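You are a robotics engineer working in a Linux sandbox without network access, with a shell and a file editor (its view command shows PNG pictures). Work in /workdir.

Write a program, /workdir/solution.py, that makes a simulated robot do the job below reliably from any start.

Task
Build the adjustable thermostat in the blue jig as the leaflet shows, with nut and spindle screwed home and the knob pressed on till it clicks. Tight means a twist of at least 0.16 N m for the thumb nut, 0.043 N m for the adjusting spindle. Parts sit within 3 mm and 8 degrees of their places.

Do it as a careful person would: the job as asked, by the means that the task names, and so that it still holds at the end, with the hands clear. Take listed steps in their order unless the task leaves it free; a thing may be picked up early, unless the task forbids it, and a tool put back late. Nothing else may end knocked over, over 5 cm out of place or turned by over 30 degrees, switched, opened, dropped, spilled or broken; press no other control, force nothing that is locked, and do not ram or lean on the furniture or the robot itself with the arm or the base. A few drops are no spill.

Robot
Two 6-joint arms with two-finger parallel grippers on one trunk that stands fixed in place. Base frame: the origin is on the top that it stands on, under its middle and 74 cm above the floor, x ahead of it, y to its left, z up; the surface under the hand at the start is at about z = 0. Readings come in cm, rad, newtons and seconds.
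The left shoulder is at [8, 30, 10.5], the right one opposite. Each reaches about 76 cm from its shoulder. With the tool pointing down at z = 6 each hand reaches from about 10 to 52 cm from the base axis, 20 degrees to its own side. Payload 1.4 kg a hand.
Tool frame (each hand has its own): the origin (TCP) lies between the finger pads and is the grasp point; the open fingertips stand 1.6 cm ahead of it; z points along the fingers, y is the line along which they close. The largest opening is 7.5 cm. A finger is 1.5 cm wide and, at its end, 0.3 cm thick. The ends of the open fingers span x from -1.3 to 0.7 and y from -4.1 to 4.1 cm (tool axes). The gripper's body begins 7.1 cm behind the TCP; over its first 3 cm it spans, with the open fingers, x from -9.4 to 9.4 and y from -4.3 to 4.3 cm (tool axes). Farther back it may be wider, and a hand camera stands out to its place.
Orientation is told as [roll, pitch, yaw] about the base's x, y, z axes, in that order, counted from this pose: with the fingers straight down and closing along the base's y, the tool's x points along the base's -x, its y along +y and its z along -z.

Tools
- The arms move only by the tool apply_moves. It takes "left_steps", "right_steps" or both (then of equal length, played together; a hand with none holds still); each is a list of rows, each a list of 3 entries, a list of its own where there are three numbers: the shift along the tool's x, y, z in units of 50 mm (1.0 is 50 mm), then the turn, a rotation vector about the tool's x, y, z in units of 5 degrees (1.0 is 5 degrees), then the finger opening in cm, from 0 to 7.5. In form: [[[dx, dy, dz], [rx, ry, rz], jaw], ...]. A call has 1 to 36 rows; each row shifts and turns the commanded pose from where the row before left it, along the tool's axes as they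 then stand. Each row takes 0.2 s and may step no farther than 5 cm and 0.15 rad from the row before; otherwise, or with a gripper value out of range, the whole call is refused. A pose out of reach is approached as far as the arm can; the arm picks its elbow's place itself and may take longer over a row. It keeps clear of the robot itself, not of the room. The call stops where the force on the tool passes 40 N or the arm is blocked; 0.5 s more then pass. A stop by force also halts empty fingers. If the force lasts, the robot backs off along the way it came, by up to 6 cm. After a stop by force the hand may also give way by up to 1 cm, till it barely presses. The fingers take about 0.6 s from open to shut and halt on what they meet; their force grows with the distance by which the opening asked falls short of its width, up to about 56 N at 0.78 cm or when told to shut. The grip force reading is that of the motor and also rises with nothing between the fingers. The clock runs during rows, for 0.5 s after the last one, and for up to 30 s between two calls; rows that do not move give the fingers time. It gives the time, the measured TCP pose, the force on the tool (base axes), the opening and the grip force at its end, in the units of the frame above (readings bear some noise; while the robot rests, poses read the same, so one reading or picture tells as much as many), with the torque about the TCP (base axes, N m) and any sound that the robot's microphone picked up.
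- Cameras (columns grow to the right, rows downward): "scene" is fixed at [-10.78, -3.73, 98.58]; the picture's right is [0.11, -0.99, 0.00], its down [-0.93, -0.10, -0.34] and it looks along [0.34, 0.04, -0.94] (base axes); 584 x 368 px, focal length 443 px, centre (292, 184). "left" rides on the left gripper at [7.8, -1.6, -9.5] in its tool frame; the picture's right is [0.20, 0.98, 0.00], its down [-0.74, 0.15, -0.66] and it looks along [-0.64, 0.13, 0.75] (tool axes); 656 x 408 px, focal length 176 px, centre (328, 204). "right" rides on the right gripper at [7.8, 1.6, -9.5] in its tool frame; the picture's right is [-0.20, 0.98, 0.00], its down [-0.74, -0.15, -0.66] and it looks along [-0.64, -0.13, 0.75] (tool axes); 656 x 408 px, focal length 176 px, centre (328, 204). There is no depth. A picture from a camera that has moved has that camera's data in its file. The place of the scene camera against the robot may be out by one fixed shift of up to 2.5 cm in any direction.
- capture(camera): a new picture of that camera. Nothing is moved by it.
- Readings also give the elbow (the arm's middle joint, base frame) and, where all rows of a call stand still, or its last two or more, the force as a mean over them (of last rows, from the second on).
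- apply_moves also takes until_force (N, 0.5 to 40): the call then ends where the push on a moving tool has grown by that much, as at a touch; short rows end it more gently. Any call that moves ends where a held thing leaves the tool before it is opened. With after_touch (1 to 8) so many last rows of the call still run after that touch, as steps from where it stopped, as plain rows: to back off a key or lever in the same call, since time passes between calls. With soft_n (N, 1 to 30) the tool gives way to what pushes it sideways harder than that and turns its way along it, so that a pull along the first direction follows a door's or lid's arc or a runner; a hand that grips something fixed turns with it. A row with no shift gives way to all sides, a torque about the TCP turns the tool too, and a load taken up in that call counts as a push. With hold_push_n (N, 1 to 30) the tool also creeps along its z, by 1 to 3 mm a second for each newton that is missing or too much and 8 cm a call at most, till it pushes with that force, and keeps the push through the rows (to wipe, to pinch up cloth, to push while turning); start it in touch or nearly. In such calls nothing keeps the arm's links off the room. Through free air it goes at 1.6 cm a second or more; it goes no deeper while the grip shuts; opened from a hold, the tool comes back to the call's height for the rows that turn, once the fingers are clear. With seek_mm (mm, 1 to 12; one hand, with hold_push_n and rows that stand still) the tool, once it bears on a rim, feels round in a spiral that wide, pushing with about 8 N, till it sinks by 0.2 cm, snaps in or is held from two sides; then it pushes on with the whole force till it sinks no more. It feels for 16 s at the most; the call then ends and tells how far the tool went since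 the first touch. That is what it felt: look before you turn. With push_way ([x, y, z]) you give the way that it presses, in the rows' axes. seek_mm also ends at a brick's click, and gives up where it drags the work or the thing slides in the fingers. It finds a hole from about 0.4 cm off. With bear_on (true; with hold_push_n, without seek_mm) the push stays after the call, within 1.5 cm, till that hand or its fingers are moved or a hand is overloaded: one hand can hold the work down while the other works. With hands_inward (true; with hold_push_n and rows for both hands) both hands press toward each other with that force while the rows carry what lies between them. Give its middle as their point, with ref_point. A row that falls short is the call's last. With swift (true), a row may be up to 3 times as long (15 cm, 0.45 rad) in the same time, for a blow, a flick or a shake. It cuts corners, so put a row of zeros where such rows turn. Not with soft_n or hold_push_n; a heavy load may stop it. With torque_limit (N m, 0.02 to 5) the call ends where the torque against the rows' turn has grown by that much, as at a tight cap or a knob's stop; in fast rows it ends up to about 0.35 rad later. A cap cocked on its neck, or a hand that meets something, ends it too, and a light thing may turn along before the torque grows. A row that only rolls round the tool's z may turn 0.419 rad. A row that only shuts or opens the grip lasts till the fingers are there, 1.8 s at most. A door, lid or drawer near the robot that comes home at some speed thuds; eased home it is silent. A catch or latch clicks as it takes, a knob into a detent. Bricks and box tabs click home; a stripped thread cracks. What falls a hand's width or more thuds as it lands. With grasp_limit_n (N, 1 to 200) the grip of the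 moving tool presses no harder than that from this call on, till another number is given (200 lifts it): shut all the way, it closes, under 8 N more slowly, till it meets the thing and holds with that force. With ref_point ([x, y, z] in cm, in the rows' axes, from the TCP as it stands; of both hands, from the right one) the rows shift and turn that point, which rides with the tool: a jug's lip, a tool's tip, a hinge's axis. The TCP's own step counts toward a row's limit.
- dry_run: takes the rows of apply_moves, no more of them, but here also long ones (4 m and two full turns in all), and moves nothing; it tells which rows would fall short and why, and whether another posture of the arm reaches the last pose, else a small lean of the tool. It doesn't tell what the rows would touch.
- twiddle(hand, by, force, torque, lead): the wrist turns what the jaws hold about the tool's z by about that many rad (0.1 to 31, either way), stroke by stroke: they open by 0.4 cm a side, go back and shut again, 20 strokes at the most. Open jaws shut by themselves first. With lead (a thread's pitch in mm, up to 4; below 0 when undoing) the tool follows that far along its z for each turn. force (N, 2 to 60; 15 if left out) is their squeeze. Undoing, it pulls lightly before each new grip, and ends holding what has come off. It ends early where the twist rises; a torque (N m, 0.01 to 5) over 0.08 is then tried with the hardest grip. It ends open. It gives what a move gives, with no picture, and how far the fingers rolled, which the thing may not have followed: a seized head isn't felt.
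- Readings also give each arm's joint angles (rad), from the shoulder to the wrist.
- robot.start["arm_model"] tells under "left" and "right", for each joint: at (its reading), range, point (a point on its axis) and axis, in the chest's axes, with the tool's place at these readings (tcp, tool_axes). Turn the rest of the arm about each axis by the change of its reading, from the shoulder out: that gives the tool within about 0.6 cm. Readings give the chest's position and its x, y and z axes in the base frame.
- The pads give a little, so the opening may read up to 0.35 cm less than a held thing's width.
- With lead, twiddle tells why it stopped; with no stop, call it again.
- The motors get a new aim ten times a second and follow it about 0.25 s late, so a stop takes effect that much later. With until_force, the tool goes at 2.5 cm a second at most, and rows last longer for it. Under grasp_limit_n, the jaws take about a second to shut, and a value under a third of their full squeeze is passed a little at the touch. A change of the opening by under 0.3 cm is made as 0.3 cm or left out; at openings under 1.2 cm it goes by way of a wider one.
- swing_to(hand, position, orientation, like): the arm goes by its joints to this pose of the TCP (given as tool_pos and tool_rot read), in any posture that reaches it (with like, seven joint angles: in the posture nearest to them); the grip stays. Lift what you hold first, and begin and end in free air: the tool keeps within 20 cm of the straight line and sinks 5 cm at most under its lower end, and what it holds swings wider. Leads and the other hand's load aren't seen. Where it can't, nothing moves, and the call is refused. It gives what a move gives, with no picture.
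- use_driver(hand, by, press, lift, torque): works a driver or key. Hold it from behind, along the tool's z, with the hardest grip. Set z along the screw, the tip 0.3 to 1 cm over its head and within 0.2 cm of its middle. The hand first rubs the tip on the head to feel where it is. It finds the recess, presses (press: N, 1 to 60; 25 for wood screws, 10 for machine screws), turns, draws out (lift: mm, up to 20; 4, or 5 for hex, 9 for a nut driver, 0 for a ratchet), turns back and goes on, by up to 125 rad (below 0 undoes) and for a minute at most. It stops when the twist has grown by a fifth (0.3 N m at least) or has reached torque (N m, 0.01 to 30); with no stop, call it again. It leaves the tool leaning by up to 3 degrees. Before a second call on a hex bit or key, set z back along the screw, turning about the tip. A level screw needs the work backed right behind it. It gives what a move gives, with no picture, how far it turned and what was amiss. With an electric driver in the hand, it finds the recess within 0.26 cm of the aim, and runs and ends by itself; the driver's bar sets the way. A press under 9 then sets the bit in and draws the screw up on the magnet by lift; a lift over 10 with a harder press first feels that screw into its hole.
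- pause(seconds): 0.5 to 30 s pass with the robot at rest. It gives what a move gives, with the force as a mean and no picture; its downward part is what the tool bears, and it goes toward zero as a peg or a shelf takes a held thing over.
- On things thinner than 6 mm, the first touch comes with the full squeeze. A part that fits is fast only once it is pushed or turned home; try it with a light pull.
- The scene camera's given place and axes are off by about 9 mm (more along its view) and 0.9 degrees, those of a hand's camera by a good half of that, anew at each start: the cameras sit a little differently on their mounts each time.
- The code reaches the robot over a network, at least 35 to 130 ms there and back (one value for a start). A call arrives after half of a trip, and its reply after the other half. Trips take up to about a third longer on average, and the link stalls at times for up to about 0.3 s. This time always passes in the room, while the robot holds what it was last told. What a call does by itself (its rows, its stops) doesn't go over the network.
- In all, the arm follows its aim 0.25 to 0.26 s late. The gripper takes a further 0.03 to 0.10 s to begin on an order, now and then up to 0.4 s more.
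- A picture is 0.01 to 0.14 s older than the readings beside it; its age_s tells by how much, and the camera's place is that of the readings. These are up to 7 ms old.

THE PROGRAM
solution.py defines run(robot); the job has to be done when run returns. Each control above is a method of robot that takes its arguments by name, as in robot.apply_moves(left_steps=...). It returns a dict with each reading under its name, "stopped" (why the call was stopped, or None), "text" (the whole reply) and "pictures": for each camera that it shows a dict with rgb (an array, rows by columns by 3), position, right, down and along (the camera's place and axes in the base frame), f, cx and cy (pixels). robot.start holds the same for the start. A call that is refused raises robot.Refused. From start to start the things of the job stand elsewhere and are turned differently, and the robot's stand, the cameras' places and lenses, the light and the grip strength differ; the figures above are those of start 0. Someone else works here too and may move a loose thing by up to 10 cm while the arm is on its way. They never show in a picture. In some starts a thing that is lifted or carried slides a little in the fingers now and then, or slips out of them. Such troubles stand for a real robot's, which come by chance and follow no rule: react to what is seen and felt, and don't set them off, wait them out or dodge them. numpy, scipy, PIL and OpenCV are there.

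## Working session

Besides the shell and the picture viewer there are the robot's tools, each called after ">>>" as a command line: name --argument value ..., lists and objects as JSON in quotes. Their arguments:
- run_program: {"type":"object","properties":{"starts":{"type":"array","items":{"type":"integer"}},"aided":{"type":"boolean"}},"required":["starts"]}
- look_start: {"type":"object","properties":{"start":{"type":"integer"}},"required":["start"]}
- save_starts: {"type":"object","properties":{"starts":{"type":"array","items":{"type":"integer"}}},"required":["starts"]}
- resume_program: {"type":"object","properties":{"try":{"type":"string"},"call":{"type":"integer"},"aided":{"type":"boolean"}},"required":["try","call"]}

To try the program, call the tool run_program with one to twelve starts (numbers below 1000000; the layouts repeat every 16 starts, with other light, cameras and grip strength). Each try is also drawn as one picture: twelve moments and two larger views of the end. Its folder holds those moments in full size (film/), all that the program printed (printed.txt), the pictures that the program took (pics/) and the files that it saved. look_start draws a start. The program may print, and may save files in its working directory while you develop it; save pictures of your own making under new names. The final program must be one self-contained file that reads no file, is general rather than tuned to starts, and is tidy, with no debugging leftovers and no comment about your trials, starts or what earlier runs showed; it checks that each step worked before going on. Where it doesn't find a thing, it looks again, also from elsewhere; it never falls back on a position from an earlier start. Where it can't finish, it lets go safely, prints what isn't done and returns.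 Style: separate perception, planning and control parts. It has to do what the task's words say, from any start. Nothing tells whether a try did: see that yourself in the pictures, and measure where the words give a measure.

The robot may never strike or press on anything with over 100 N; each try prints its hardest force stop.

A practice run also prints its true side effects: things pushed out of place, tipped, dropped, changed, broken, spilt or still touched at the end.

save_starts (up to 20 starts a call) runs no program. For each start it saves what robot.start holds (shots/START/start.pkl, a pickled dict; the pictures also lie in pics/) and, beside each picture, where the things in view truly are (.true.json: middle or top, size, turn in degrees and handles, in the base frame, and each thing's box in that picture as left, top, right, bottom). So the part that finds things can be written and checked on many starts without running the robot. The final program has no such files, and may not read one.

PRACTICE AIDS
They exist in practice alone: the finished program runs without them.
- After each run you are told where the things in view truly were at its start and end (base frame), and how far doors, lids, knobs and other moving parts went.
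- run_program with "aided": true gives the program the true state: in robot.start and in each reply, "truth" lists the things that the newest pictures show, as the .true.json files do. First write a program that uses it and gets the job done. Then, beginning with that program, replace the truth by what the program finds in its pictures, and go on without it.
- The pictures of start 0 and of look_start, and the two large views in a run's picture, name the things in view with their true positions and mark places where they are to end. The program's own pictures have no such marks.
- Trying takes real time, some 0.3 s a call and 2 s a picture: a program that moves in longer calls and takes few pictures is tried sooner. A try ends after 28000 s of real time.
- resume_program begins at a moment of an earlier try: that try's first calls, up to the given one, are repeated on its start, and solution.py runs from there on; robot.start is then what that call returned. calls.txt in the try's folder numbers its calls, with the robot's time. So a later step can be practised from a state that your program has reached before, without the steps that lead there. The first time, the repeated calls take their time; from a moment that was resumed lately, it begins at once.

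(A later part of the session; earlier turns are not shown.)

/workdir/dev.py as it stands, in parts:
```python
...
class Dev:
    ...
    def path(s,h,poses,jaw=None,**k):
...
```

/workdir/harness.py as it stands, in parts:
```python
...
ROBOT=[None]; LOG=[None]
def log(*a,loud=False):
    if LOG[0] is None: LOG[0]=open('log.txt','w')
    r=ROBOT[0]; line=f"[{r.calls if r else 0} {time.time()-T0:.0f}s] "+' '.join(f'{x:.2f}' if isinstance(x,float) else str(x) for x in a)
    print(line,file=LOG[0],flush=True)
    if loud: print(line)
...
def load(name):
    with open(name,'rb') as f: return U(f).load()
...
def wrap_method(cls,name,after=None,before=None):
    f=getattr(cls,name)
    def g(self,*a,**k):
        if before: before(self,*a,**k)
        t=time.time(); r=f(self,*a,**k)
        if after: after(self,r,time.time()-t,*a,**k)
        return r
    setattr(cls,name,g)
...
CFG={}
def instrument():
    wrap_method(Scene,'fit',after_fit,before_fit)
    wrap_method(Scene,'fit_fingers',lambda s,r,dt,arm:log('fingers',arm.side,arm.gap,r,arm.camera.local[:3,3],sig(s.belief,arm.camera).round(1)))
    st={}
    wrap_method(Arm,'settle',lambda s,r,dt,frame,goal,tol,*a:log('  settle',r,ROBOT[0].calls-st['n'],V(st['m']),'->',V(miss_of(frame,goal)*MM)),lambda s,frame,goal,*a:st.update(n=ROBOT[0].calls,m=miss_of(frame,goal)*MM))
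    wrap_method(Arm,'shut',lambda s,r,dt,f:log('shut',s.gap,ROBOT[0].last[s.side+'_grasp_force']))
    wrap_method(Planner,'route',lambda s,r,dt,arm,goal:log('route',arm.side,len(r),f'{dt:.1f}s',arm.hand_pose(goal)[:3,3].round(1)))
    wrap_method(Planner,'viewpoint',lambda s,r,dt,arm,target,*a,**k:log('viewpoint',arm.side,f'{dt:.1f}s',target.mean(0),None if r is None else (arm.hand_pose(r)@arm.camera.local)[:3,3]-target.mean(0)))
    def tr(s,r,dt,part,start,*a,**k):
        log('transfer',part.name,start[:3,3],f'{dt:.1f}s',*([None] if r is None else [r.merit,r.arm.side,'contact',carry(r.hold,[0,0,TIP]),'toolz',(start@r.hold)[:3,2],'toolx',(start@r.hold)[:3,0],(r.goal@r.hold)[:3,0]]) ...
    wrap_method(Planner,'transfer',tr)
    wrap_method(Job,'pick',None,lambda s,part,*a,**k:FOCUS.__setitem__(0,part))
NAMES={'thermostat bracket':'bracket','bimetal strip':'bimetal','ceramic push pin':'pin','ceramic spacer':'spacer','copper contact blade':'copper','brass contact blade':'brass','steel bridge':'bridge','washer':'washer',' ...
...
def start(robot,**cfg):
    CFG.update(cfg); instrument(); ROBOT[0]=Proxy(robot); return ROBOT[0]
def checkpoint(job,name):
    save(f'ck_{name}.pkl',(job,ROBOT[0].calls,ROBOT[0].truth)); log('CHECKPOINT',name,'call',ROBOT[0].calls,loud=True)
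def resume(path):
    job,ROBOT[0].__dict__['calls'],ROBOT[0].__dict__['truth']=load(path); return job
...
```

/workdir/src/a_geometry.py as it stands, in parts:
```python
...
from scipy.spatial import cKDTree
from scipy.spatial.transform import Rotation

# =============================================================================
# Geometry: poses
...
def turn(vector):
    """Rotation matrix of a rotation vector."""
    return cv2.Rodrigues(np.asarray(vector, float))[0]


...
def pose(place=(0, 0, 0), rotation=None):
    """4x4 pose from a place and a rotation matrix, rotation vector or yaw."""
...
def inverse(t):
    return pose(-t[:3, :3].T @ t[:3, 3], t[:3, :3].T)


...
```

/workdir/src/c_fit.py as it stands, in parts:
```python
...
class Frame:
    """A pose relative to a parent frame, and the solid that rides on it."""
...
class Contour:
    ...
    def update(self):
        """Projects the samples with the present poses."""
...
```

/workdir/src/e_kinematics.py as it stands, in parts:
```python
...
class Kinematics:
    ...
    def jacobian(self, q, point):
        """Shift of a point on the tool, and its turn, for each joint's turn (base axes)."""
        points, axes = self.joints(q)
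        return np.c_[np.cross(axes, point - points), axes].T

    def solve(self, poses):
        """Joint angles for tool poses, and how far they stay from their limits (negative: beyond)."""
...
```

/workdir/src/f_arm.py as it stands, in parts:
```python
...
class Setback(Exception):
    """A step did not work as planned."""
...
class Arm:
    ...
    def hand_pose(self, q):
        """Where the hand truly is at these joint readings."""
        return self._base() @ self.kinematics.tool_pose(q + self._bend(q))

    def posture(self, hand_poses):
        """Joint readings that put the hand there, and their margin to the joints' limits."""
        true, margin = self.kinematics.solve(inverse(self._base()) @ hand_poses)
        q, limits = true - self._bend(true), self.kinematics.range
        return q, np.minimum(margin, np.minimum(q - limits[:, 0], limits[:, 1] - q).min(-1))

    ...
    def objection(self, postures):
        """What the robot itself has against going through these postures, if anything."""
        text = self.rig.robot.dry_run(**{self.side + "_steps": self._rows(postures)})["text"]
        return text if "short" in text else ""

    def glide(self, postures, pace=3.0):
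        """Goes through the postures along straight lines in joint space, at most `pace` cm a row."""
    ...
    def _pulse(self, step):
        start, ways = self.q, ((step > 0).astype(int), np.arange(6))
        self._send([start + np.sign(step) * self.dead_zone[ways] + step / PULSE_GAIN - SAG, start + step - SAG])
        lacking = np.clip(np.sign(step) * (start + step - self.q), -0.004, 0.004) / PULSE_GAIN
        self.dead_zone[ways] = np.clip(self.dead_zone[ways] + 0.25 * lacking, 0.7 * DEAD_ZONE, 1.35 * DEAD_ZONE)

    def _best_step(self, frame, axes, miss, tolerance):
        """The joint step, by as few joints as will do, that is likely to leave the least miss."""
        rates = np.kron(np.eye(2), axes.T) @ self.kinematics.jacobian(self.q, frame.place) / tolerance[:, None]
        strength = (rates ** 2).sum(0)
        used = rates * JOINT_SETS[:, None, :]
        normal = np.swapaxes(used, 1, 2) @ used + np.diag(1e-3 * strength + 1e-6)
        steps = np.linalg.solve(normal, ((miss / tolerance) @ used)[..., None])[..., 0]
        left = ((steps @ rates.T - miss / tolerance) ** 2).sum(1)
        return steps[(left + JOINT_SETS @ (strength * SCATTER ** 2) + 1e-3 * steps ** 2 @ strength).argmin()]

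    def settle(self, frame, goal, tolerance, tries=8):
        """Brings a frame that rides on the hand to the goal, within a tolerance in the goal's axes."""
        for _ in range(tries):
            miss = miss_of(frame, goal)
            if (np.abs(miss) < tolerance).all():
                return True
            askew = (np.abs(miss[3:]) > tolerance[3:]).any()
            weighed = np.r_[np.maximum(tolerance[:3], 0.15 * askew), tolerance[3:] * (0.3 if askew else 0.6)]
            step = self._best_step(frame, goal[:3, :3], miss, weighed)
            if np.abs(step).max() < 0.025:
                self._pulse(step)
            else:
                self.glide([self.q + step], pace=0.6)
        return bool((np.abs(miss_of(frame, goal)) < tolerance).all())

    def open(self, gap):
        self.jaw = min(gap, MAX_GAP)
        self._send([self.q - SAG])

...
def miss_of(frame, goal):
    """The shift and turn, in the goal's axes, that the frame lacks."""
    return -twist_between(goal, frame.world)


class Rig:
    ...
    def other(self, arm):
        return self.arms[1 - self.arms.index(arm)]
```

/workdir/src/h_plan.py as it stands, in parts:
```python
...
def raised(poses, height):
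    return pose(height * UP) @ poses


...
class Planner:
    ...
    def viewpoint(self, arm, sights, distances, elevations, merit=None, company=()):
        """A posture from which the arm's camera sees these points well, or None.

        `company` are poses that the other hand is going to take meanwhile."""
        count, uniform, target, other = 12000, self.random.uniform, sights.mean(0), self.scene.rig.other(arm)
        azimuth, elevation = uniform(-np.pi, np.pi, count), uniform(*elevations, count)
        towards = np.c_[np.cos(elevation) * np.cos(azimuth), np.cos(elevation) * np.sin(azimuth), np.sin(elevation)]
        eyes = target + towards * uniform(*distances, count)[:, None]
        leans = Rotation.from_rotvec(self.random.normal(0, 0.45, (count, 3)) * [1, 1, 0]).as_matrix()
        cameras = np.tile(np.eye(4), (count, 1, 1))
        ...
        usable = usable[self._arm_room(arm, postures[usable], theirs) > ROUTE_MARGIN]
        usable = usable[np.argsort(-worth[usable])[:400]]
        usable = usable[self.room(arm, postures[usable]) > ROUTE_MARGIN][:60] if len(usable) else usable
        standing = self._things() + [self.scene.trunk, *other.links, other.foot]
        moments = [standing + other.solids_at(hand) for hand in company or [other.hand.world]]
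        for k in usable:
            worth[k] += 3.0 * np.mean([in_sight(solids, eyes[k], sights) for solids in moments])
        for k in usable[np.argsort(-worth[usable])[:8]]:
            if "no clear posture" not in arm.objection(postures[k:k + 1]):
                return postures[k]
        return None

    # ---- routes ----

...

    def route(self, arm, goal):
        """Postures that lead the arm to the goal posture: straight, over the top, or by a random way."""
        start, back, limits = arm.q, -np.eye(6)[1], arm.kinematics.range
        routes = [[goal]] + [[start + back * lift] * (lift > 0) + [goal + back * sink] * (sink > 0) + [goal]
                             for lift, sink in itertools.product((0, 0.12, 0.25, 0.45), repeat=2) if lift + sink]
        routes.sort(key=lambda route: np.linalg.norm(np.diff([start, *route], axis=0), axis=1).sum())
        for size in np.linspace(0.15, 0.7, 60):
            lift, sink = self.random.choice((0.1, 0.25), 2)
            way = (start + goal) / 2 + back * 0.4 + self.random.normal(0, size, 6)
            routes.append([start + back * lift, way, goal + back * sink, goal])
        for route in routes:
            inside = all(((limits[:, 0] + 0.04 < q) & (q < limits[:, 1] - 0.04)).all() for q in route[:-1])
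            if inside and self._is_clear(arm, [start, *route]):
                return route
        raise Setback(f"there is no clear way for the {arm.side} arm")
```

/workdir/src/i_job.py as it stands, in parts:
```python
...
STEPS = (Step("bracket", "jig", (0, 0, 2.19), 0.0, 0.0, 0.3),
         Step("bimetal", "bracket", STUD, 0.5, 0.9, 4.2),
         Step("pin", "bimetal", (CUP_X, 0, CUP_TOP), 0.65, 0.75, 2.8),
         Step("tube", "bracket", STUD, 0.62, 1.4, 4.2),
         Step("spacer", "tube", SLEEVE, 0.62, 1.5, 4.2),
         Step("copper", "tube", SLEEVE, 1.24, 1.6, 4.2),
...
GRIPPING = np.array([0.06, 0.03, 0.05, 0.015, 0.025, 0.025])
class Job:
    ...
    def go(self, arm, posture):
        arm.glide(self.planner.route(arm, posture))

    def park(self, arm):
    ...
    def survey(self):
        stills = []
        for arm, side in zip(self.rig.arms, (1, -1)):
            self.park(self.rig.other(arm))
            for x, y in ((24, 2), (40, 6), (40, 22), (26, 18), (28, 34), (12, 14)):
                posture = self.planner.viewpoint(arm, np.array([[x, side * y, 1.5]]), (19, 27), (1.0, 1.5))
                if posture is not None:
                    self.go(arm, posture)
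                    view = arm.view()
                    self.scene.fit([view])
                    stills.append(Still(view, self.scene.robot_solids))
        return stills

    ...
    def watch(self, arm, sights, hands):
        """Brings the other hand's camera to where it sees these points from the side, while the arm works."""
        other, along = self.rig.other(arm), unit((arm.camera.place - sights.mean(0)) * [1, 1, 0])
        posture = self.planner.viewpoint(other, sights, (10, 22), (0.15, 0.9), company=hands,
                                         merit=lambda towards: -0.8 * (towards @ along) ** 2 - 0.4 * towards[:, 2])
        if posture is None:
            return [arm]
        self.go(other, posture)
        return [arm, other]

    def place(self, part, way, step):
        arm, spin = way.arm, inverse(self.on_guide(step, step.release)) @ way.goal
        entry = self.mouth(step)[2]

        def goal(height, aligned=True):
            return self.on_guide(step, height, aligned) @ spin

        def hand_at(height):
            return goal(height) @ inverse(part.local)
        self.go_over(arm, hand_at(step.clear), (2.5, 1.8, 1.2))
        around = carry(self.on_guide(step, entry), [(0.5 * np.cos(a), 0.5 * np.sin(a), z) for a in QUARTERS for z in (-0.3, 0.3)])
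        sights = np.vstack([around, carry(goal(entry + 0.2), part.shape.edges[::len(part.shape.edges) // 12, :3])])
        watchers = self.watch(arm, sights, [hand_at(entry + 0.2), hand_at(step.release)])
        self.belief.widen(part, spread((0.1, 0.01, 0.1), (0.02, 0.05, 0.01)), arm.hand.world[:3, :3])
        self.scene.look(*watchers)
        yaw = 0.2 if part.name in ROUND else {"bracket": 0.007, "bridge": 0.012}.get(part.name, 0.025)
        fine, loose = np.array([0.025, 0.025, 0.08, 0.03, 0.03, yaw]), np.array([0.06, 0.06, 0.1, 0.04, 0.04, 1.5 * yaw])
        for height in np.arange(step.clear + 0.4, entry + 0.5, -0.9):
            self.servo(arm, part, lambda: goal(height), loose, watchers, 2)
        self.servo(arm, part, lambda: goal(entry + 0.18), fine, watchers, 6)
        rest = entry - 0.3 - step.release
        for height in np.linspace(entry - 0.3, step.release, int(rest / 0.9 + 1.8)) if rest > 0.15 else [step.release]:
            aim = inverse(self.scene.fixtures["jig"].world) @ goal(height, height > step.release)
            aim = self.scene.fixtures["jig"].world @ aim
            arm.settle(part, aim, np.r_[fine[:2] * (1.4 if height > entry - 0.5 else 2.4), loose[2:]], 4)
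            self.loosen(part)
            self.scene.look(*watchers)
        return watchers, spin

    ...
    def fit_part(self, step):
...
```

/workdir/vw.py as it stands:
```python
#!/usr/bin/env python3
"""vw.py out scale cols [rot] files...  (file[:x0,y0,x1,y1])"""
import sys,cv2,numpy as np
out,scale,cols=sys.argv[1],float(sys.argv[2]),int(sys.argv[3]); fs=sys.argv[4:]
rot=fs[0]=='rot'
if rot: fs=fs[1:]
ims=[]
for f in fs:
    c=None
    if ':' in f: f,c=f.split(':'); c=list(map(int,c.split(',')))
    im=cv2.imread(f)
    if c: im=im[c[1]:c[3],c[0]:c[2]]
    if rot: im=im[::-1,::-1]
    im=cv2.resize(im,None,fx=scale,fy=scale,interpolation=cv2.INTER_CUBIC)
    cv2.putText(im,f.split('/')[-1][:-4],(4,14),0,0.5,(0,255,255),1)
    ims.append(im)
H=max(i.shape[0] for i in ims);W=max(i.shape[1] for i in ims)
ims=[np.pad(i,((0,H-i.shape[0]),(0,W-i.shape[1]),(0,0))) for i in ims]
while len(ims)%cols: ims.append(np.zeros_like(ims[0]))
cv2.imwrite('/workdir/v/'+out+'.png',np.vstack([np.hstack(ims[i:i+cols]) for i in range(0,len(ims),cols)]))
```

```bash
cd /workdir && cat > ed.py <<'E'
def sub(path,a,b):
    s=open(path).read(); assert s.count(a)==1,(path,a,s.count(a)); open(path,'w').write(s.replace(a,b))
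def between(path,a,b,new):
    s=open(path).read(); i=s.index(a); j=s.index(b,i) if b else len(s); open(path,'w').write(s[:i]+new+s[j:])
A,B,C,D,E_,F,G,H,I=('src/'+n+'.py' for n in 'a_geometry b_models c_fit d_find e_kinematics f_arm g_scene h_plan i_job'.split())
E
python3 - <<'E'
from ed import *
between(F,"    def _best_step","    def open(",'''    def _best_step(self, frame, axes, miss, tolerance):
        """The joint step, by as few joints as will do, that is likeliest to end within the tolerance."""
        rates = np.kron(np.eye(2), axes.T) @ self.kinematics.jacobian(self.q, frame.place) / tolerance[:, None]
        used, lacking = rates * JOINT_SETS[:, None, :], miss / tolerance
        normal = np.swapaxes(used, 1, 2) @ used + np.diag(1e-4 * (rates ** 2).sum(0) + 1e-6)
        steps = np.linalg.solve(normal, (lacking @ used)[..., None])[..., 0]
        left = np.abs(steps @ rates.T - lacking)
        scatter = np.sqrt(JOINT_SETS * (SCATTER ** 2 + (0.08 * steps) ** 2) @ rates.T ** 2 + 0.02)
        chance = np.log(ndtr((1 - left) / scatter) - ndtr((-1 - left) / scatter) + 1e-30).sum(1)
        return steps[(chance - 0.25 * (left ** 2).sum(1)).argmax()]

    def settle(self, frame, goal, tolerance, tries=8):
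        """Brings a frame that rides on the hand to the goal, within a tolerance in the goal's axes."""
        for _ in range(tries):
            miss = miss_of(frame, goal)
            if (np.abs(miss) < tolerance).all():
                return True
            step = self._best_step(frame, goal[:3, :3], miss, tolerance)
            if np.abs(step).max() < 0.025:
                self._pulse(step)
            else:
                self.glide([self.q + step], pace=0.6)
        return bool((np.abs(miss_of(frame, goal)) < tolerance).all())

''')
sub(A,"from scipy.spatial.transform import Rotation\n","from scipy.spatial.transform import Rotation\nfrom scipy.special import ndtr\n")
sub(H,'''            if "no clear posture" not in arm.objection(postures[k:k + 1]):
                return postures[k]
''','''            if "no clear posture" not in arm.objection(postures[k:k + 1]):
                route = self.route(arm, postures[k], 15)
                if route:
                    return route
''')
sub(H,'"""A posture from which the arm\'s camera sees these points well, or None.','"""A route to a posture from which the arm\'s camera sees these points well, or None.')
sub(H,"def route(self, arm, goal):","def route(self, arm, goal, tries=150):")
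sub(H,"np.linspace(0.15, 0.7, 60)","np.linspace(0.15, 0.7, tries)")
sub(H,'''        raise Setback(f"there is no clear way for the {arm.side} arm")
''','''        return None
''')
sub(I,'''        arm.glide(self.planner.route(arm, posture))
''','''        route = self.planner.route(arm, posture)
        if not route:
            raise Setback(f"there is no clear way for the {arm.side} arm")
        arm.glide(route)
''')
sub(I,'''                posture = self.planner.viewpoint(arm, np.array([[x, side * y, 1.5]]), (19, 27), (1.0, 1.5))
                if posture is not None:
                    self.go(arm, posture)
''','''                route = self.planner.viewpoint(arm, np.array([[x, side * y, 1.5]]), (19, 27), (1.0, 1.5))
                if route:
                    arm.glide(route)
''')
sub(I,'''        posture = self.planner.viewpoint(other, sights, (10, 22), (0.15, 0.9), company=hands,
                                         merit=lambda towards: -0.8 * (towards @ along) ** 2 - 0.4 * towards[:, 2])
        if posture is None:
            return [arm]
        self.go(other, posture)
''','''        route = self.planner.viewpoint(other, sights, (10, 22), (0.15, 0.9), company=hands,
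                                       merit=lambda towards: -0.8 * (towards @ along) ** 2 - 0.4 * towards[:, 2])
        if not route:
            return [arm]
        other.glide(route)
''')
sub(I,"yaw = 0.2 if part.name in ROUND","yaw = 0.1 if part.name in ROUND")
sub(I,"""            aim = inverse(self.scene.fixtures["jig"].world) @ goal(height, height > step.release)
            aim = self.scene.fixtures["jig"].world @ aim
            arm.settle(part, aim, np.r_""","""            arm.settle(part, goal(height, height > step.release), np.r_""")
sub('harness.py',"lambda s,r,dt,arm,goal:log('route',arm.side,len(r),","lambda s,r,dt,arm,goal,*a:log('route',arm.side,len(r or ''),")
sub('harness.py',"(arm.hand_pose(r)@arm.camera.local)","(arm.hand_pose(r[-1])@arm.camera.local)")
sub('harness.py',"    wrap_method(Job,'pick'","    wrap_method(Arm,'objection',lambda s,r,dt,p:r and log('objection',len(p),r[:230]))\n    wrap_method(Job,'pick'")
E
cat > /tmp/mc.py <<'E'
import sys; sys.path.insert(0,'/workdir')
from harness import *
job,_,_=load('/workdir/runs/012_start5/ck_3.pkl'); rng=np.random.default_rng(0)
for arm in job.rig.arms:
  n=[0]
  def pulse(step,**k):
    n[0]+=1; arm.q=arm.q+step*(1+.08*rng.normal(size=6))+(step!=0)*SCATTER*.8*rng.normal(size=6); arm.hand.local=arm.hand_pose(arm.q)
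  arm._pulse=pulse; arm.glide=lambda p,pace:pulse(p[0]-arm.q)
  for tol in ([.025,.025,.08,.03,.03,.1],[.025,.025,.08,.03,.03,.007],[.06,.06,.1,.04,.04,.04],GRIPPING):
    r=[]
    for t in range(100):
        h=pose((27,1,8),turn(UP*rng.uniform(0,3)*(1 if arm.side=='right' else -1))@TOOL_DOWN); arm.q=arm.posture(h)[0]; arm.hand.local=arm.hand_pose(arm.q)
        f=Frame(pose((0,0,1.6)),arm.hand); n[0]=0; arm.settle(f,raised(f.world,-.6),np.array(tol),20); r.append(n[0])
    print(arm.side,tol,np.mean(r),np.percentile(r,[50,90,100]))
E
python3 /tmp/mc.py
```

```text
left [0.025, 0.025, 0.08, 0.03, 0.03, 0.1] 2.43 [ 2.  4. 20.]
left [0.025, 0.025, 0.08, 0.03, 0.03, 0.007] 2.42 [ 2.  4. 20.]
left [0.06, 0.06, 0.1, 0.04, 0.04, 0.04] 1.51 [1.  2.1 5. ]
left [0.06 0.03 0.05 0.01 0.03 0.03] 2.48 [ 2.  4. 20.]
right [0.025, 0.025, 0.08, 0.03, 0.03, 0.1] 2.2 [2. 4. 8.]
right [0.025, 0.025, 0.08, 0.03, 0.03, 0.007] 2.53 [ 2.  4. 20.]
right [0.06, 0.06, 0.1, 0.04, 0.04, 0.04] 1.5 [1. 2. 5.]
right [0.06 0.03 0.05 0.01 0.03 0.03] 2.1 [2. 4. 5.]
```

>>> resume_program --try "012_start5" --call 651 --aided true

```text
start 5: the program ran to its end; ended at 1466 s after 681 calls; force stops 0; side effects: none; picture: runs/014_start5/film.png
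truly, at the start (base frame, cm): thermostat bracket middle [43.5, -3.5, 2.1], turned -86.0 degrees; bimetal strip middle [25.2, 20.7, 1.8], turned -91.0 degrees; ceramic spacer middle [25.5, -14.6, 2.7], turned -90.0 degrees; copper contact blade middle [29.8, 21.0, 1.6], turned -90.0 degrees; ceramic spacer middle [27.8, -18.7, 1.9], turned -96.0 degrees; brass contact blade middle [34.4, 20.9, 1.4], turned -92.0 degrees; ceramic spacer middle [34.8, -23.2, 1.9], turned -52.0 degrees; steel bridge middle [38.5, 21.3, 1.8], turned -84.0 degrees; washer middle [33.9, -18.7, 1.7], turned -76.0 degrees; red stop ring middle [30.3, -23.4, 2.6], turned -90.0 degrees; thumb nut middle [22.9, 10.3, 0.6], turned 13.0 degrees; adjusting spindle middle [39.3, 9.8, 0.9], turned -35.0 degrees; black knob middle [34.6, -4.3, 0.9], turned 62.0 degrees; stiff-lead thermostat middle [37.6, -41.2, 4.7], turned -84.0 degrees; stiff-lead thermostat middle [31.4, -41.1, 4.7], turned -77.0 degrees; stiff-lead thermostat middle [37.6, -47.3, 4.7], turned -103.0 degrees
truly, at the end (base frame, cm): thermostat bracket middle [27.5, 1.0, 4.0], turned -90.0 degrees; bimetal strip middle [27.5, 1.2, 2.8], turned -89.0 degrees; ceramic push pin middle [27.6, -1.1, 3.2], turned -30.0 degrees; ceramic spacer middle [27.5, 3.1, 2.8], turned 26.0 degrees; copper contact blade middle [27.5, 2.8, 3.3], turned -91.0 degrees; ceramic spacer middle [27.5, 3.1, 3.6], turned -152.0 degrees; brass contact blade middle [27.5, 2.4, 3.8], turned -90.0 degrees; ceramic spacer middle [27.5, 3.2, 4.3], turned 103.0 degrees; steel bridge middle [27.6, 0.6, 5.0], turned -90.0 degrees; washer middle [27.5, 3.0, 4.9], turned 50.0 degrees; red stop ring middle [30.3, -23.4, 2.6], turned -90.0 degrees; thumb nut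 middle [22.9, 10.3, 0.6], turned 13.0 degrees; adjusting spindle middle [39.3, 9.8, 0.9], turned -35.0 degrees; black knob middle [34.6, -4.3, 0.9], turned 62.0 degrees; thermostat leaflet middle [60.8, 1.8, 13.3], turned -96.0 degrees; stiff-lead thermostat middle [25.2, -41.0, 4.7], turned -94.0 degrees
[754 86s] CHECKPOINT 4 call 754
[834 173s] CHECKPOINT 5 call 834
[981 298s] CHECKPOINT 6 call 981
[1046 369s] CHECKPOINT 7 call 1046
[1142 448s] CHECKPOINT 8 call 1142
[1242 538s] CHECKPOINT 9 call 1242
[1332 626s] CHECKPOINT 10 call 1332
```

```bash
cd /workdir && grep -e "settle False" -e objection -e "route.* 0 " -e shut -e CHECK runs/014_start5/log.txt | cut -c1-170 | head -70; ./vw.py o1 0.75 2 $(grep -B1 CHECKPOINT runs/014_start5/log.txt | grep -o 'look[0-9]*' | sed 's/look//' | awk '{printf "runs/014_start5/dbg/%04d.jpg ", $1-2}')
```

```text
[671 15s]   settle False 8 [0.4 0.7 6.5|16 -22 -4] -> [-0.3 1.1 0.3|11 -17 -3]
[680 19s]   settle False 8 [-0.4 1.4 0.4|10 -17 -4] -> [-0.0 1.8 0.5|10 -15 -4]
[689 24s]   settle False 8 [-0.2 1.5 0.5|10 -16 -3] -> [-0.4 1.7 -0.1|11 -19 -5]
[698 28s]   settle False 8 [-0.2 1.4 -0.2|10 -20 -4] -> [0.1 1.7 -0.1|11 -17 -6]
[700 30s] shut 2.13 14.60
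[704 33s]   settle False 2 [0.7 0.4 -3.4|-0 20 -3] -> [-0.2 0.8 -0.2|-0 25 -6]
[754 86s] CHECKPOINT 4 call 754
[776 104s] shut 1.75 16.90
[819 154s]   settle False 4 [-0.3 0.1 -4.9|31 -6 -22] -> [-0.2 -0.5 -2.3|30 -9 -20]
[825 166s]   settle False 4 [-0.3 -0.8 -11.4|27 -27 2] -> [0.5 -0.5 -6.2|15 -14 -7]
[834 173s] CHECKPOINT 5 call 834
[854 187s]   settle False 8 [0.2 0.2 7.1|11 5 -15] -> [0.5 0.2 1.3|10 -19 -19]
[863 192s]   settle False 8 [0.6 0.2 1.1|10 -19 -20] -> [0.8 0.6 1.0|6 -23 -18]
[872 196s]   settle False 8 [0.7 0.7 1.0|5 -23 -17] -> [0.7 0.9 1.1|6 -21 -20]
[881 201s]   settle False 8 [0.7 0.7 1.1|7 -21 -18] -> [0.7 0.9 1.2|7 -22 -12]
[883 202s] shut 2.03 18.10
[887 206s]   settle False 2 [-0.2 0.2 -4.9|1 9 -2] -> [-0.8 0.1 -4.1|1 6 -3]
[912 238s]   settle False 8 [0.0 0.1 -8.2|-1 34 -102] -> [0.0 -0.4 -0.4|-3 33 -75]
[922 246s]   settle False 8 [-0.1 -1.0 -0.5|-6 35 -79] -> [1.7 -1.5 -0.2|-17 22 -67]
[932 255s]   settle False 8 [1.9 -2.4 0.2|-18 26 -66] -> [1.0 -1.1 -0.2|-11 28 -63]
[942 263s]   settle False 8 [1.0 -0.9 -0.4|-11 30 -65] -> [0.6 -0.6 -0.5|-6 30 -73]
[952 271s]   settle False 8 [0.3 -0.6 -0.6|-9 31 -74] -> [0.8 -1.0 -0.2|-15 22 -79]
[962 279s]   settle False 8 [1.4 -2.1 -0.2|-17 25 -77] -> [0.8 -0.7 -0.5|-14 24 -74]
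[968 285s]   settle False 4 [0.3 -0.2 -5.3|-16 25 -77] -> [-0.4 0.1 0.2|-20 39 -66]
[976 295s]   settle False 2 [0.1 -0.1 -3.5|-0 -0 -0] -> [0.4 0.4 -2.7|2 0 7]
[978 296s]   settle False 2 [0.5 0.2 -7.2|2 0 7] -> [-0.2 -0.0 -2.4|16 -3 17]
[981 298s] CHECKPOINT 6 call 981
[1001 314s] shut 1.75 17.10
[1037 358s]   settle False 4 [-0.1 -0.1 -4.5|20 -5 7] -> [0.6 -0.2 0.5|14 -12 -28]
[1046 369s] CHECKPOINT 7 call 1046
[1064 383s]   settle False 8 [1.2 0.2 7.2|2 -18 2] -> [0.4 0.2 1.0|1 -15 -10]
[1073 388s]   settle False 8 [-0.1 0.1 1.0|1 -17 -10] -> [-0.1 0.2 0.9|-1 -19 -24]
[1082 393s]   settle False 8 [0.3 0.0 0.9|-0 -18 -23] -> [0.6 0.4 0.8|1 -19 -17]
[1091 398s]   settle False 8 [0.3 0.2 1.0|2 -20 -17] -> [0.3 0.4 1.1|6 -21 -9]
[1093 399s] shut 2.06 10.70
[1142 448s] CHECKPOINT 8 call 1142
[1162 464s] shut 1.78 17.50
[1190 494s]   settle False 8 [1.2 -0.9 0.3|-6 -6 -1] -> [1.0 0.9 0.1|-8 14 9]
[1200 503s]   settle False 8 [1.4 0.7 0.3|-8 13 6] -> [0.1 0.1 1.0|-23 29 2]
[1210 511s]   settle False 8 [0.2 -0.1 1.1|-22 29 2] -> [0.9 0.3 0.8|-25 29 0]
[1220 519s]   settle False 8 [1.0 0.4 0.6|-25 28 1] -> [-0.3 -0.1 -0.3|-23 16 2]
[1233 532s]   settle False 4 [-0.0 0.1 -10.1|-8 7 14] -> [-0.3 -0.1 -1.4|-6 -9 -3]
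[1239 536s]   settle False 2 [0.3 -0.1 -5.2|7 5 6] -> [-0.6 0.5 -1.3|11 14 12]
[1242 538s] CHECKPOINT 9 call 1242
[1261 552s]   settle False 8 [-0.2 0.0 7.2|12 -17 14] -> [-0.1 0.1 1.8|10 -10 -4]
[1270 556s]   settle False 8 [-0.2 -0.1 2.0|9 -12 -2] -> [-0.0 0.2 2.2|7 -12 -3]
[1279 561s]   settle False 8 [0.1 -0.1 1.9|9 -10 -5] -> [0.1 -0.0 1.9|9 -9 -5]
[1288 566s]   settle False 8 [0.2 0.1 2.0|9 -11 -6] -> [0.5 0.1 2.0|9 -11 -15]
[1290 567s] shut 1.26 12.10
[1295 572s]   settle False 2 [-0.3 0.4 -3.1|-2 12 7] -> [-1.0 -0.5 -0.4|-2 13 -5]
[1332 626s] CHECKPOINT 10 call 1332
```

View /workdir/v/o1.png

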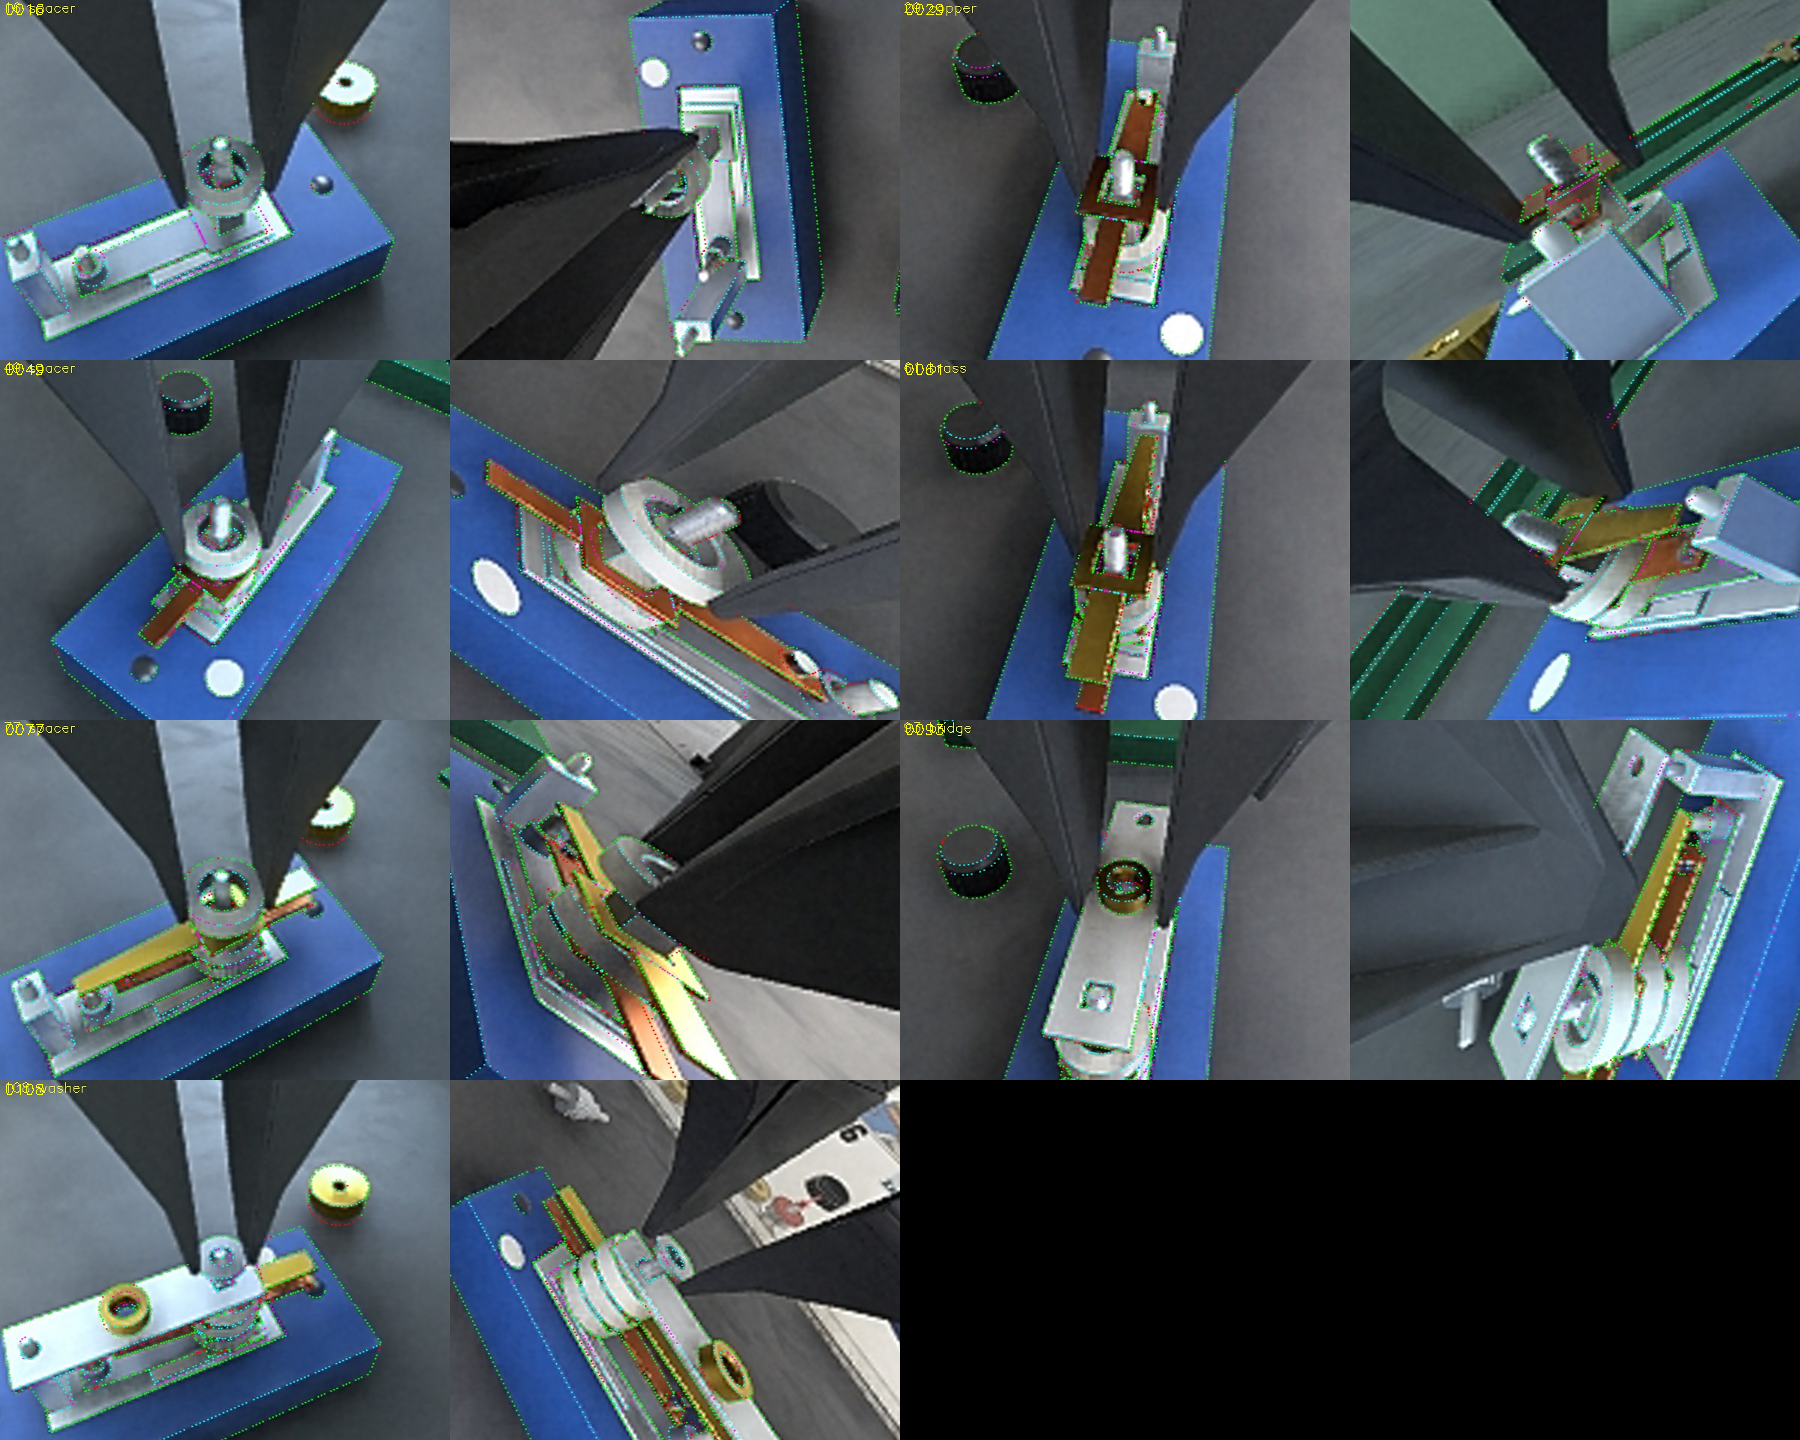

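```bash
cd /workdir && python3 - <<'E'
from ed import *
sub('harness.py',"    wrap_method(Job,'pick'","""    def pl(s,r,dt,step,**k):
        if not CFG.get('pulses'): return
        I=lambda v:' '.join(f'{x*1e3:5.1f}' for x in v); l=ROBOT[0].last
        log('      pulse',I(step),'|',I(s.q-st['q']),'| dz',I(s.dead_zone[(step>0).astype(int),np.arange(6)]/DEAD_ZONE/1e3),l[s.side+'_ft_force'])
    wrap_method(Arm,'_pulse',pl,lambda s,step:st.update(q=s.q.copy()))
    wrap_method(Job,'pick'""")
E
cat > solution.py <<'E'
import sys; sys.path.insert(0,'/workdir')
from harness import *
def run(robot):
    robot=start(robot,keep=True,pulses=True); job=resume('/workdir/runs/012_start5/ck_3.pkl')
    try:
        for k,step in list(enumerate(STEPS))[4:5]:
            job.fit_part(step); checkpoint(job,str(k))
    except Exception: log(traceback.format_exc(),loud=True)
E
```

```text
(no output)
```

>>> resume_program --try "012_start5" --call 651

```text
start 5: the program ran to its end; ended at 807 s after 91 calls; force stops 0; side effects: none; picture: runs/015_start5/film.png
truly, at the start (base frame, cm): thermostat bracket middle [43.5, -3.5, 2.1], turned -86.0 degrees; bimetal strip middle [25.2, 20.7, 1.8], turned -91.0 degrees; ceramic spacer middle [25.5, -14.6, 2.7], turned -90.0 degrees; copper contact blade middle [29.8, 21.0, 1.6], turned -90.0 degrees; ceramic spacer middle [27.8, -18.7, 1.9], turned -96.0 degrees; brass contact blade middle [34.4, 20.9, 1.4], turned -92.0 degrees; ceramic spacer middle [34.8, -23.2, 1.9], turned -52.0 degrees; steel bridge middle [38.5, 21.3, 1.8], turned -84.0 degrees; washer middle [33.9, -18.7, 1.7], turned -76.0 degrees; red stop ring middle [30.3, -23.4, 2.6], turned -90.0 degrees; thumb nut middle [22.9, 10.3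, 0.6], turned 13.0 degrees; adjusting spindle middle [39.3, 9.8, 0.9], turned -35.0 degrees; black knob middle [34.6, -4.3, 0.9], turned 62.0 degrees; stiff-lead thermostat middle [37.6, -41.2, 4.7], turned -84.0 degrees; stiff-lead thermostat middle [31.4, -41.1, 4.7], turned -77.0 degrees; stiff-lead thermostat middle [37.6, -47.3, 4.7], turned -103.0 degrees
truly, at the end (base frame, cm): thermostat bracket middle [27.5, 1.0, 4.0], turned -90.0 degrees; bimetal strip middle [27.5, 1.2, 2.8], turned -89.0 degrees; ceramic push pin middle [27.6, -1.1, 3.2], turned -30.0 degrees; square ceramic tube middle [27.5, 3.0, 3.6], turned -180.0 degrees; ceramic spacer middle [27.5, 3.0, 2.9], turned 28.0 degrees; copper contact blade middle [29.8, 21.0, 1.6], turned -90.0 degrees; ceramic spacer middle [27.8, -18.7, 1.9], turned -96.0 degrees; brass contact blade middle [34.4, 20.9, 1.4], turned -92.0 degrees; ceramic spacer middle [34.8, -23.2, 1.9], turned -52.0 degrees; steel bridge middle [38.5, 21.3, 1.8], turned -84.0 degrees; red stop ring middle [30.3, -23.4, 2.6], turned -90.0 degrees; thumb nut middle [22.9, 10.3, 0.6], turned 13.0 degrees; adjusting spindle middle [39.3, 9.8, 0.9], turned -35.0 degrees; black knob middle [34.6, -4.3, 0.9], turned 62.0 degrees; thermostat leaflet middle [60.8, 1.8, 13.3], turned -96.0 degrees; stiff-lead thermostat middle [25.2, -41.0, 4.7], turned -94.0 degrees
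[742 82s] CHECKPOINT 4 call 742
```

```bash
cd /workdir && grep -e pulse -e settle runs/015_start5/log.txt | cut -c1-170 | head -60
```

```text
[658 7s]   settle True 1 [-0.4 1.4 22.5|2 -4 -6] -> [-1.0 1.0 0.1|11 -0 4]
[661 9s]       pulse   0.0   0.0   0.0   4.3   0.0  12.6 |  -1.4   0.6   0.0   3.2   0.4  10.6 | dz   1.0   1.2   0.9   1.2   0.9   1.4 [-0.1, 1.9, -0.4]
[662 10s]       pulse   0.0   0.0   0.0   0.0   0.0  10.8 |  -0.3   0.2  -0.2  -0.1   0.0   9.7 | dz   1.0   1.2   0.9   0.9   0.9   1.4 [0.1, 0.9, -0.6]
[662 10s]   settle True 3 [-1.3 0.3 9.3|10 -2 7] -> [0.4 0.4 -0.1|11 -20 -18]
[665 11s]       pulse   0.0  -6.1   0.0   0.0   0.0   5.3 |  -1.4 -14.4  -0.6  -1.1  -0.2   2.6 | dz   1.0   1.2   0.9   0.9   0.9   1.4 [-1.8, -0.6, 1.0]
[666 12s]       pulse   5.8   9.1   0.0   0.0   0.0 -16.2 |   1.6  16.0   0.5   0.7   0.2 -19.4 | dz   1.1   1.1   0.9   0.9   0.9   0.7 [0.1, 1.7, -1.0]
[667 12s]       pulse   0.0  -7.8   0.0   0.0   0.0  20.5 |  -1.8 -11.9  -0.9  -0.6   1.1  17.2 | dz   1.0   1.1   0.9   0.9   0.9   1.4 [-0.5, 0.3, 0.5]
[668 13s]       pulse   7.1   5.2   0.0   0.0   0.0 -12.8 |   0.6  12.1   0.4  -0.2  -1.2 -16.4 | dz   1.2   1.1   0.9   0.9   0.9   0.7 [-0.3, 0.9, -0.7]
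[669 13s]       pulse  12.4  -7.5   0.0   0.0  11.1   9.6 |   4.9 -11.6  -0.4   0.1   9.1   8.0 | dz   1.4   1.1   0.9   0.9   1.0   1.4 [-0.3, 0.1, -0.2]
[670 14s]       pulse   0.0   4.5   0.0   0.0  -7.7   2.2 |  -3.1  14.6  -0.9   0.9  -6.8  -0.1 | dz   1.0   1.1   0.9   0.9   0.9   1.4 [-0.3, 0.5, -0.4]
[671 14s]       pulse   4.9  -9.3   0.0   0.0   0.0   0.0 |  -0.2 -14.0   1.5  -1.5  -0.2   0.8 | dz   1.4   1.1   0.9   0.9   0.9   0.7 [-0.2, -1.0, 0.5]
[671 14s]   settle False 8 [0.9 0.3 7.0|12 -20 -17] -> [0.2 1.1 0.7|9 -5 -10]
[673 16s]       pulse   5.4   2.9   0.0   0.0   0.0  -6.0 |   0.7   8.0  -0.3   0.3   0.6  -7.4 | dz   1.4   1.0   0.9   0.9   0.9   0.7 [-0.5, -0.3, -0.3]
[674 16s]       pulse   0.0  -5.0   0.0   0.0  -5.2   6.7 |  -1.7  -5.7   0.5  -0.4  -5.5   4.3 | dz   1.0   1.0   0.9   0.9   0.9   1.4 [0.4, 1.7, 0.1]
[675 17s]       pulse   0.0   0.0   0.0   0.0   0.0   9.3 |  -1.7   1.0  -0.3   1.2   0.3  10.3 | dz   1.0   1.0   0.9   0.9   0.9   1.3 [-0.4, 1.1, -0.2]
[676 17s]       pulse  13.4   0.0   0.0  -1.8  12.5  -6.9 |   7.1   0.7  -1.3  -2.4  11.7  -8.9 | dz   1.4   1.0   0.9   0.9   1.1   0.7 [-0.2, 1.0, 0.2]
[677 18s]       pulse   0.0   0.0   0.0   1.9  -7.6   0.0 |  -2.5  -0.8   0.8   2.5  -6.8   1.5 | dz   1.0   1.0   0.9   1.1   1.0   0.7 [-0.5, 0.4, 0.3]
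[678 18s]       pulse   0.0   0.0   0.0   0.0   0.0  12.0 |  -0.4   1.3  -1.1   1.7   0.3   9.6 | dz   1.0   1.0   0.9   0.9   1.0   1.4 [-1.1, -0.3, -1.2]
[679 19s]       pulse   0.0   0.0   0.0  -2.0  -2.5   0.0 |  -0.7  -1.6   1.1  -1.1  -5.1  -0.7 | dz   1.0   1.0   0.9   0.9   0.9   0.7 [-0.4, -0.1, 0.6]
[679 19s]   settle True 7 [-0.1 1.0 0.7|8 -7 -10] -> [-0.4 -0.3 0.2|13 -10 -18]
[681 20s]       pulse   0.0   0.0   0.0   0.0   0.0 -15.7 |  -0.3   1.8  -2.1   2.6  -0.0 -19.3 | dz   1.0   1.0   0.9   0.9   0.9   0.7 [-1.4, -0.1, -0.6]
[681 20s]   settle True 1 [-0.3 -0.8 0.2|13 -11 -18] -> [-0.4 0.1 0.3|14 -13 1]
[685 23s]       pulse   0.0 -14.2   0.0   3.9   0.0   0.0 |  -2.7 -22.7   2.4   0.2   0.1  -0.7 | dz   1.0   1.0   0.9   1.3   0.9   0.7 [-1.4, 0.4, -0.8]
[686 23s]       pulse   0.0   7.2   0.0   0.0   0.0  11.1 |  -0.2   9.0  -0.3   0.2   1.0   8.8 | dz   1.0   1.0   0.9   0.9   0.9   1.4 [-0.3, -0.3, 0.3]
[686 23s]   settle False 2 [0.0 0.0 -3.5|-0 -0 -0] -> [-0.0 0.6 -0.7|-2 11 -11]
[687 24s]       pulse   0.0 -20.6   0.0   5.6  -3.6   0.0 |  -2.9 -23.6  -0.3   7.4  -5.5  -1.8 | dz   1.0   1.0   0.9   1.2   0.9   0.7 [-0.4, 0.3, -0.2]
[687 24s]   settle True 1 [0.0 0.6 -5.2|-2 11 -11] -> [-0.3 0.4 0.5|2 28 -12]
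[699 41s]       pulse   0.0   5.3   0.0   0.0  -9.4  -2.5 |  -1.4   2.5  -2.9   2.3  -8.9  -0.4 | dz   1.0   1.0   0.9   0.9   0.9   0.7 [0.0, 1.0, -0.5]
[700 42s]       pulse   0.0   4.3   0.0   0.0  -3.5   0.0 |   0.5  -1.4   2.4  -1.5  -5.1  -0.6 | dz   1.0   1.1   0.9   0.9   0.8   0.7 [-0.4, -0.3, 0.4]
[701 42s]       pulse   0.0   4.1   0.0   0.0   2.3  -3.5 |  -0.2   1.3  -1.5   1.2   0.1  -5.2 | dz   1.0   1.1   0.9   0.9   1.1   0.7 [0.9, 1.9, 1.5]
[702 43s]       pulse   0.0   3.8   0.0   0.0   2.0   3.2 |  -0.8  -1.0   0.8  -0.1   3.0   4.2 | dz   1.0   1.1   0.9   0.9   1.1   1.3 [-0.1, 0.5, -0.1]
[703 44s]       pulse   0.0   4.1   0.0   0.0  -2.8  -5.4 |   0.3   1.0  -0.1   0.2  -0.9  -2.7 | dz   1.0   1.2   0.9   0.9   0.9   0.8 [-0.9, 0.6, -0.1]
[704 44s]       pulse   0.0   3.3   0.0   0.0   0.0  -2.2 |  -0.2  -0.2   0.3  -0.1   0.0  -2.2 | dz   1.0   1.2   0.9   0.9   0.9   0.8 [-1.1, 0.4, 0.1]
[704 44s]   settle False 8 [0.4 4.1 -21.8|-34 -16 7] -> [-0.3 0.2 -1.3|-12 -30 92]
[707 47s]       pulse   0.0   3.5   0.0   0.0   7.1  -3.3 |  -0.5   0.5  -0.8  -0.5   7.0  -3.5 | dz   1.0   1.2   0.9   0.9   1.1   0.8 [0.0, 0.7, 0.2]
[708 48s]       pulse   0.0   3.6   0.0   0.0   0.0   8.6 |  -0.2  -0.2   0.7  -0.5  -0.0   9.8 | dz   1.0   1.3   0.9   0.9   0.9   1.3 [-0.6, 2.3, 0.1]
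[709 48s]       pulse   0.0   3.2   0.0   0.0  -1.7  -3.0 |   0.9   4.7   1.0   0.4  -1.4  -0.1 | dz   1.0   1.2   0.9   0.9   0.9   0.8 [-0.1, 0.4, -0.1]
[709 48s]   settle True 3 [0.7 -1.1 -1.0|-12 -30 94] -> [0.5 0.1 0.8|-4 -30 100]
[714 53s]       pulse   0.0   0.0   0.0   0.0   4.1   8.3 |   0.2  -1.5   2.1  -2.2   3.7   7.3 | dz   1.0   1.0   0.9   0.9   1.1   1.3 [0.6, 2.0, 1.1]
[714 53s]   settle True 3 [0.6 0.2 -8.1|-6 -31 103] -> [-0.0 -0.2 -1.0|-8 -32 49]
[718 58s]       pulse   0.0  -5.3   0.0   0.0  -8.2 -18.1 |  -4.3  -1.6  -0.8   2.3  -7.9 -19.4 | dz   1.0   1.0   0.9   0.9   0.9   0.8 [0.9, 1.1, -0.6]
[719 58s]       pulse   0.0  -4.2   0.0   0.0  -9.0  -9.4 |  -0.4  -3.1  -1.9   0.6  -9.8 -10.5 | dz   1.0   1.0   0.9   0.9   0.9   0.8 [0.1, 1.8, 0.7]
[720 59s]       pulse   0.0   0.0   0.0   0.0   0.0   9.7 |  -0.3   1.0  -1.0   1.1   0.1   9.7 | dz   1.0   1.0   0.9   0.9   0.9   1.3 [-0.5, 2.0, 0.2]
[720 59s]   settle True 4 [0.6 -0.6 -8.5|-9 -35 52] -> [-0.1 0.2 0.0|-4 -29 31]
[723 62s]       pulse   0.0   0.0   0.0   0.0   0.0 -14.4 |  -0.3  -0.2   0.8   0.4   0.3 -15.3 | dz   1.0   1.0   0.9   0.9   0.9   0.8 [-0.8, 0.5, -1.6]
[723 62s]   settle True 1 [0.5 0.2 0.1|-6 -29 32] -> [0.1 0.1 0.1|-5 -30 18]
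[726 64s]       pulse   0.0  12.7   0.0   0.0   0.0 -16.7 |  -0.2   6.5   3.5  -3.0   0.5 -14.2 | dz   1.0   1.3   0.9   0.9   0.9   0.8 [-0.5, 0.0, -0.5]
[727 65s]       pulse   0.0   3.8   0.0   0.0   0.0  -3.6 |  -0.7   4.2  -1.8   1.8  -1.0  -6.7 | dz   1.0   1.3   0.9   0.9   0.9   0.7 [-0.2, 1.2, 0.2]
[728 66s]       pulse   0.0   0.0   0.0   0.0   0.0   4.1 |  -0.2  -1.9   2.7  -1.9  -0.3   3.8 | dz   1.0   1.0   0.9   0.9   0.9   1.3 [-0.6, -0.6, -0.9]
[729 67s]   settle False 4 [-0.0 -0.1 -4.7|-6 -31 20] -> [-0.9 0.0 -0.3|-7 -31 49]
[733 73s]       pulse   0.0  -5.8   0.0   0.0  -2.9 -15.2 |   0.8  -3.7  -0.4  -1.5  -2.9 -17.2 | dz   1.0   1.0   0.9   0.9   0.9   0.7 [1.8, 3.4, 0.1]
[734 75s]       pulse   0.0   0.0   0.0   0.0   2.8  12.3 |  -0.8   1.2  -0.3   0.7   2.3  10.2 | dz   1.0   1.0   0.9   0.9   1.1   1.4 [-0.5, 0.4, -0.4]
[734 75s]   settle True 3 [-0.5 -0.3 -9.7|-6 -35 27] -> [-0.1 0.4 0.9|-11 -28 39]
[738 79s]       pulse   0.0  -8.9   0.0   0.0   0.0  10.0 |  -0.7  -8.3   1.0   0.3  -1.0   8.3 | dz   1.0   1.1   0.9   0.9   0.9   1.4 [-0.3, 1.9, -0.5]
[738 79s]   settle True 1 [0.0 0.1 -3.5|-0 -0 -0] -> [-0.1 -0.3 -0.7|-7 -0 -9]
[739 79s]       pulse   0.0 -13.0   0.0   0.0   0.0   6.8 |  -0.0 -15.5   2.1  -2.0   2.0   3.9 | dz   1.0   1.0   0.9   0.9   0.9   1.4 [0.4, 2.0, -0.7]
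[739 79s]   settle True 1 [-0.1 -0.1 -5.2|-7 -0 -9] -> [-0.4 0.1 0.1|-22 -5 -13]
```

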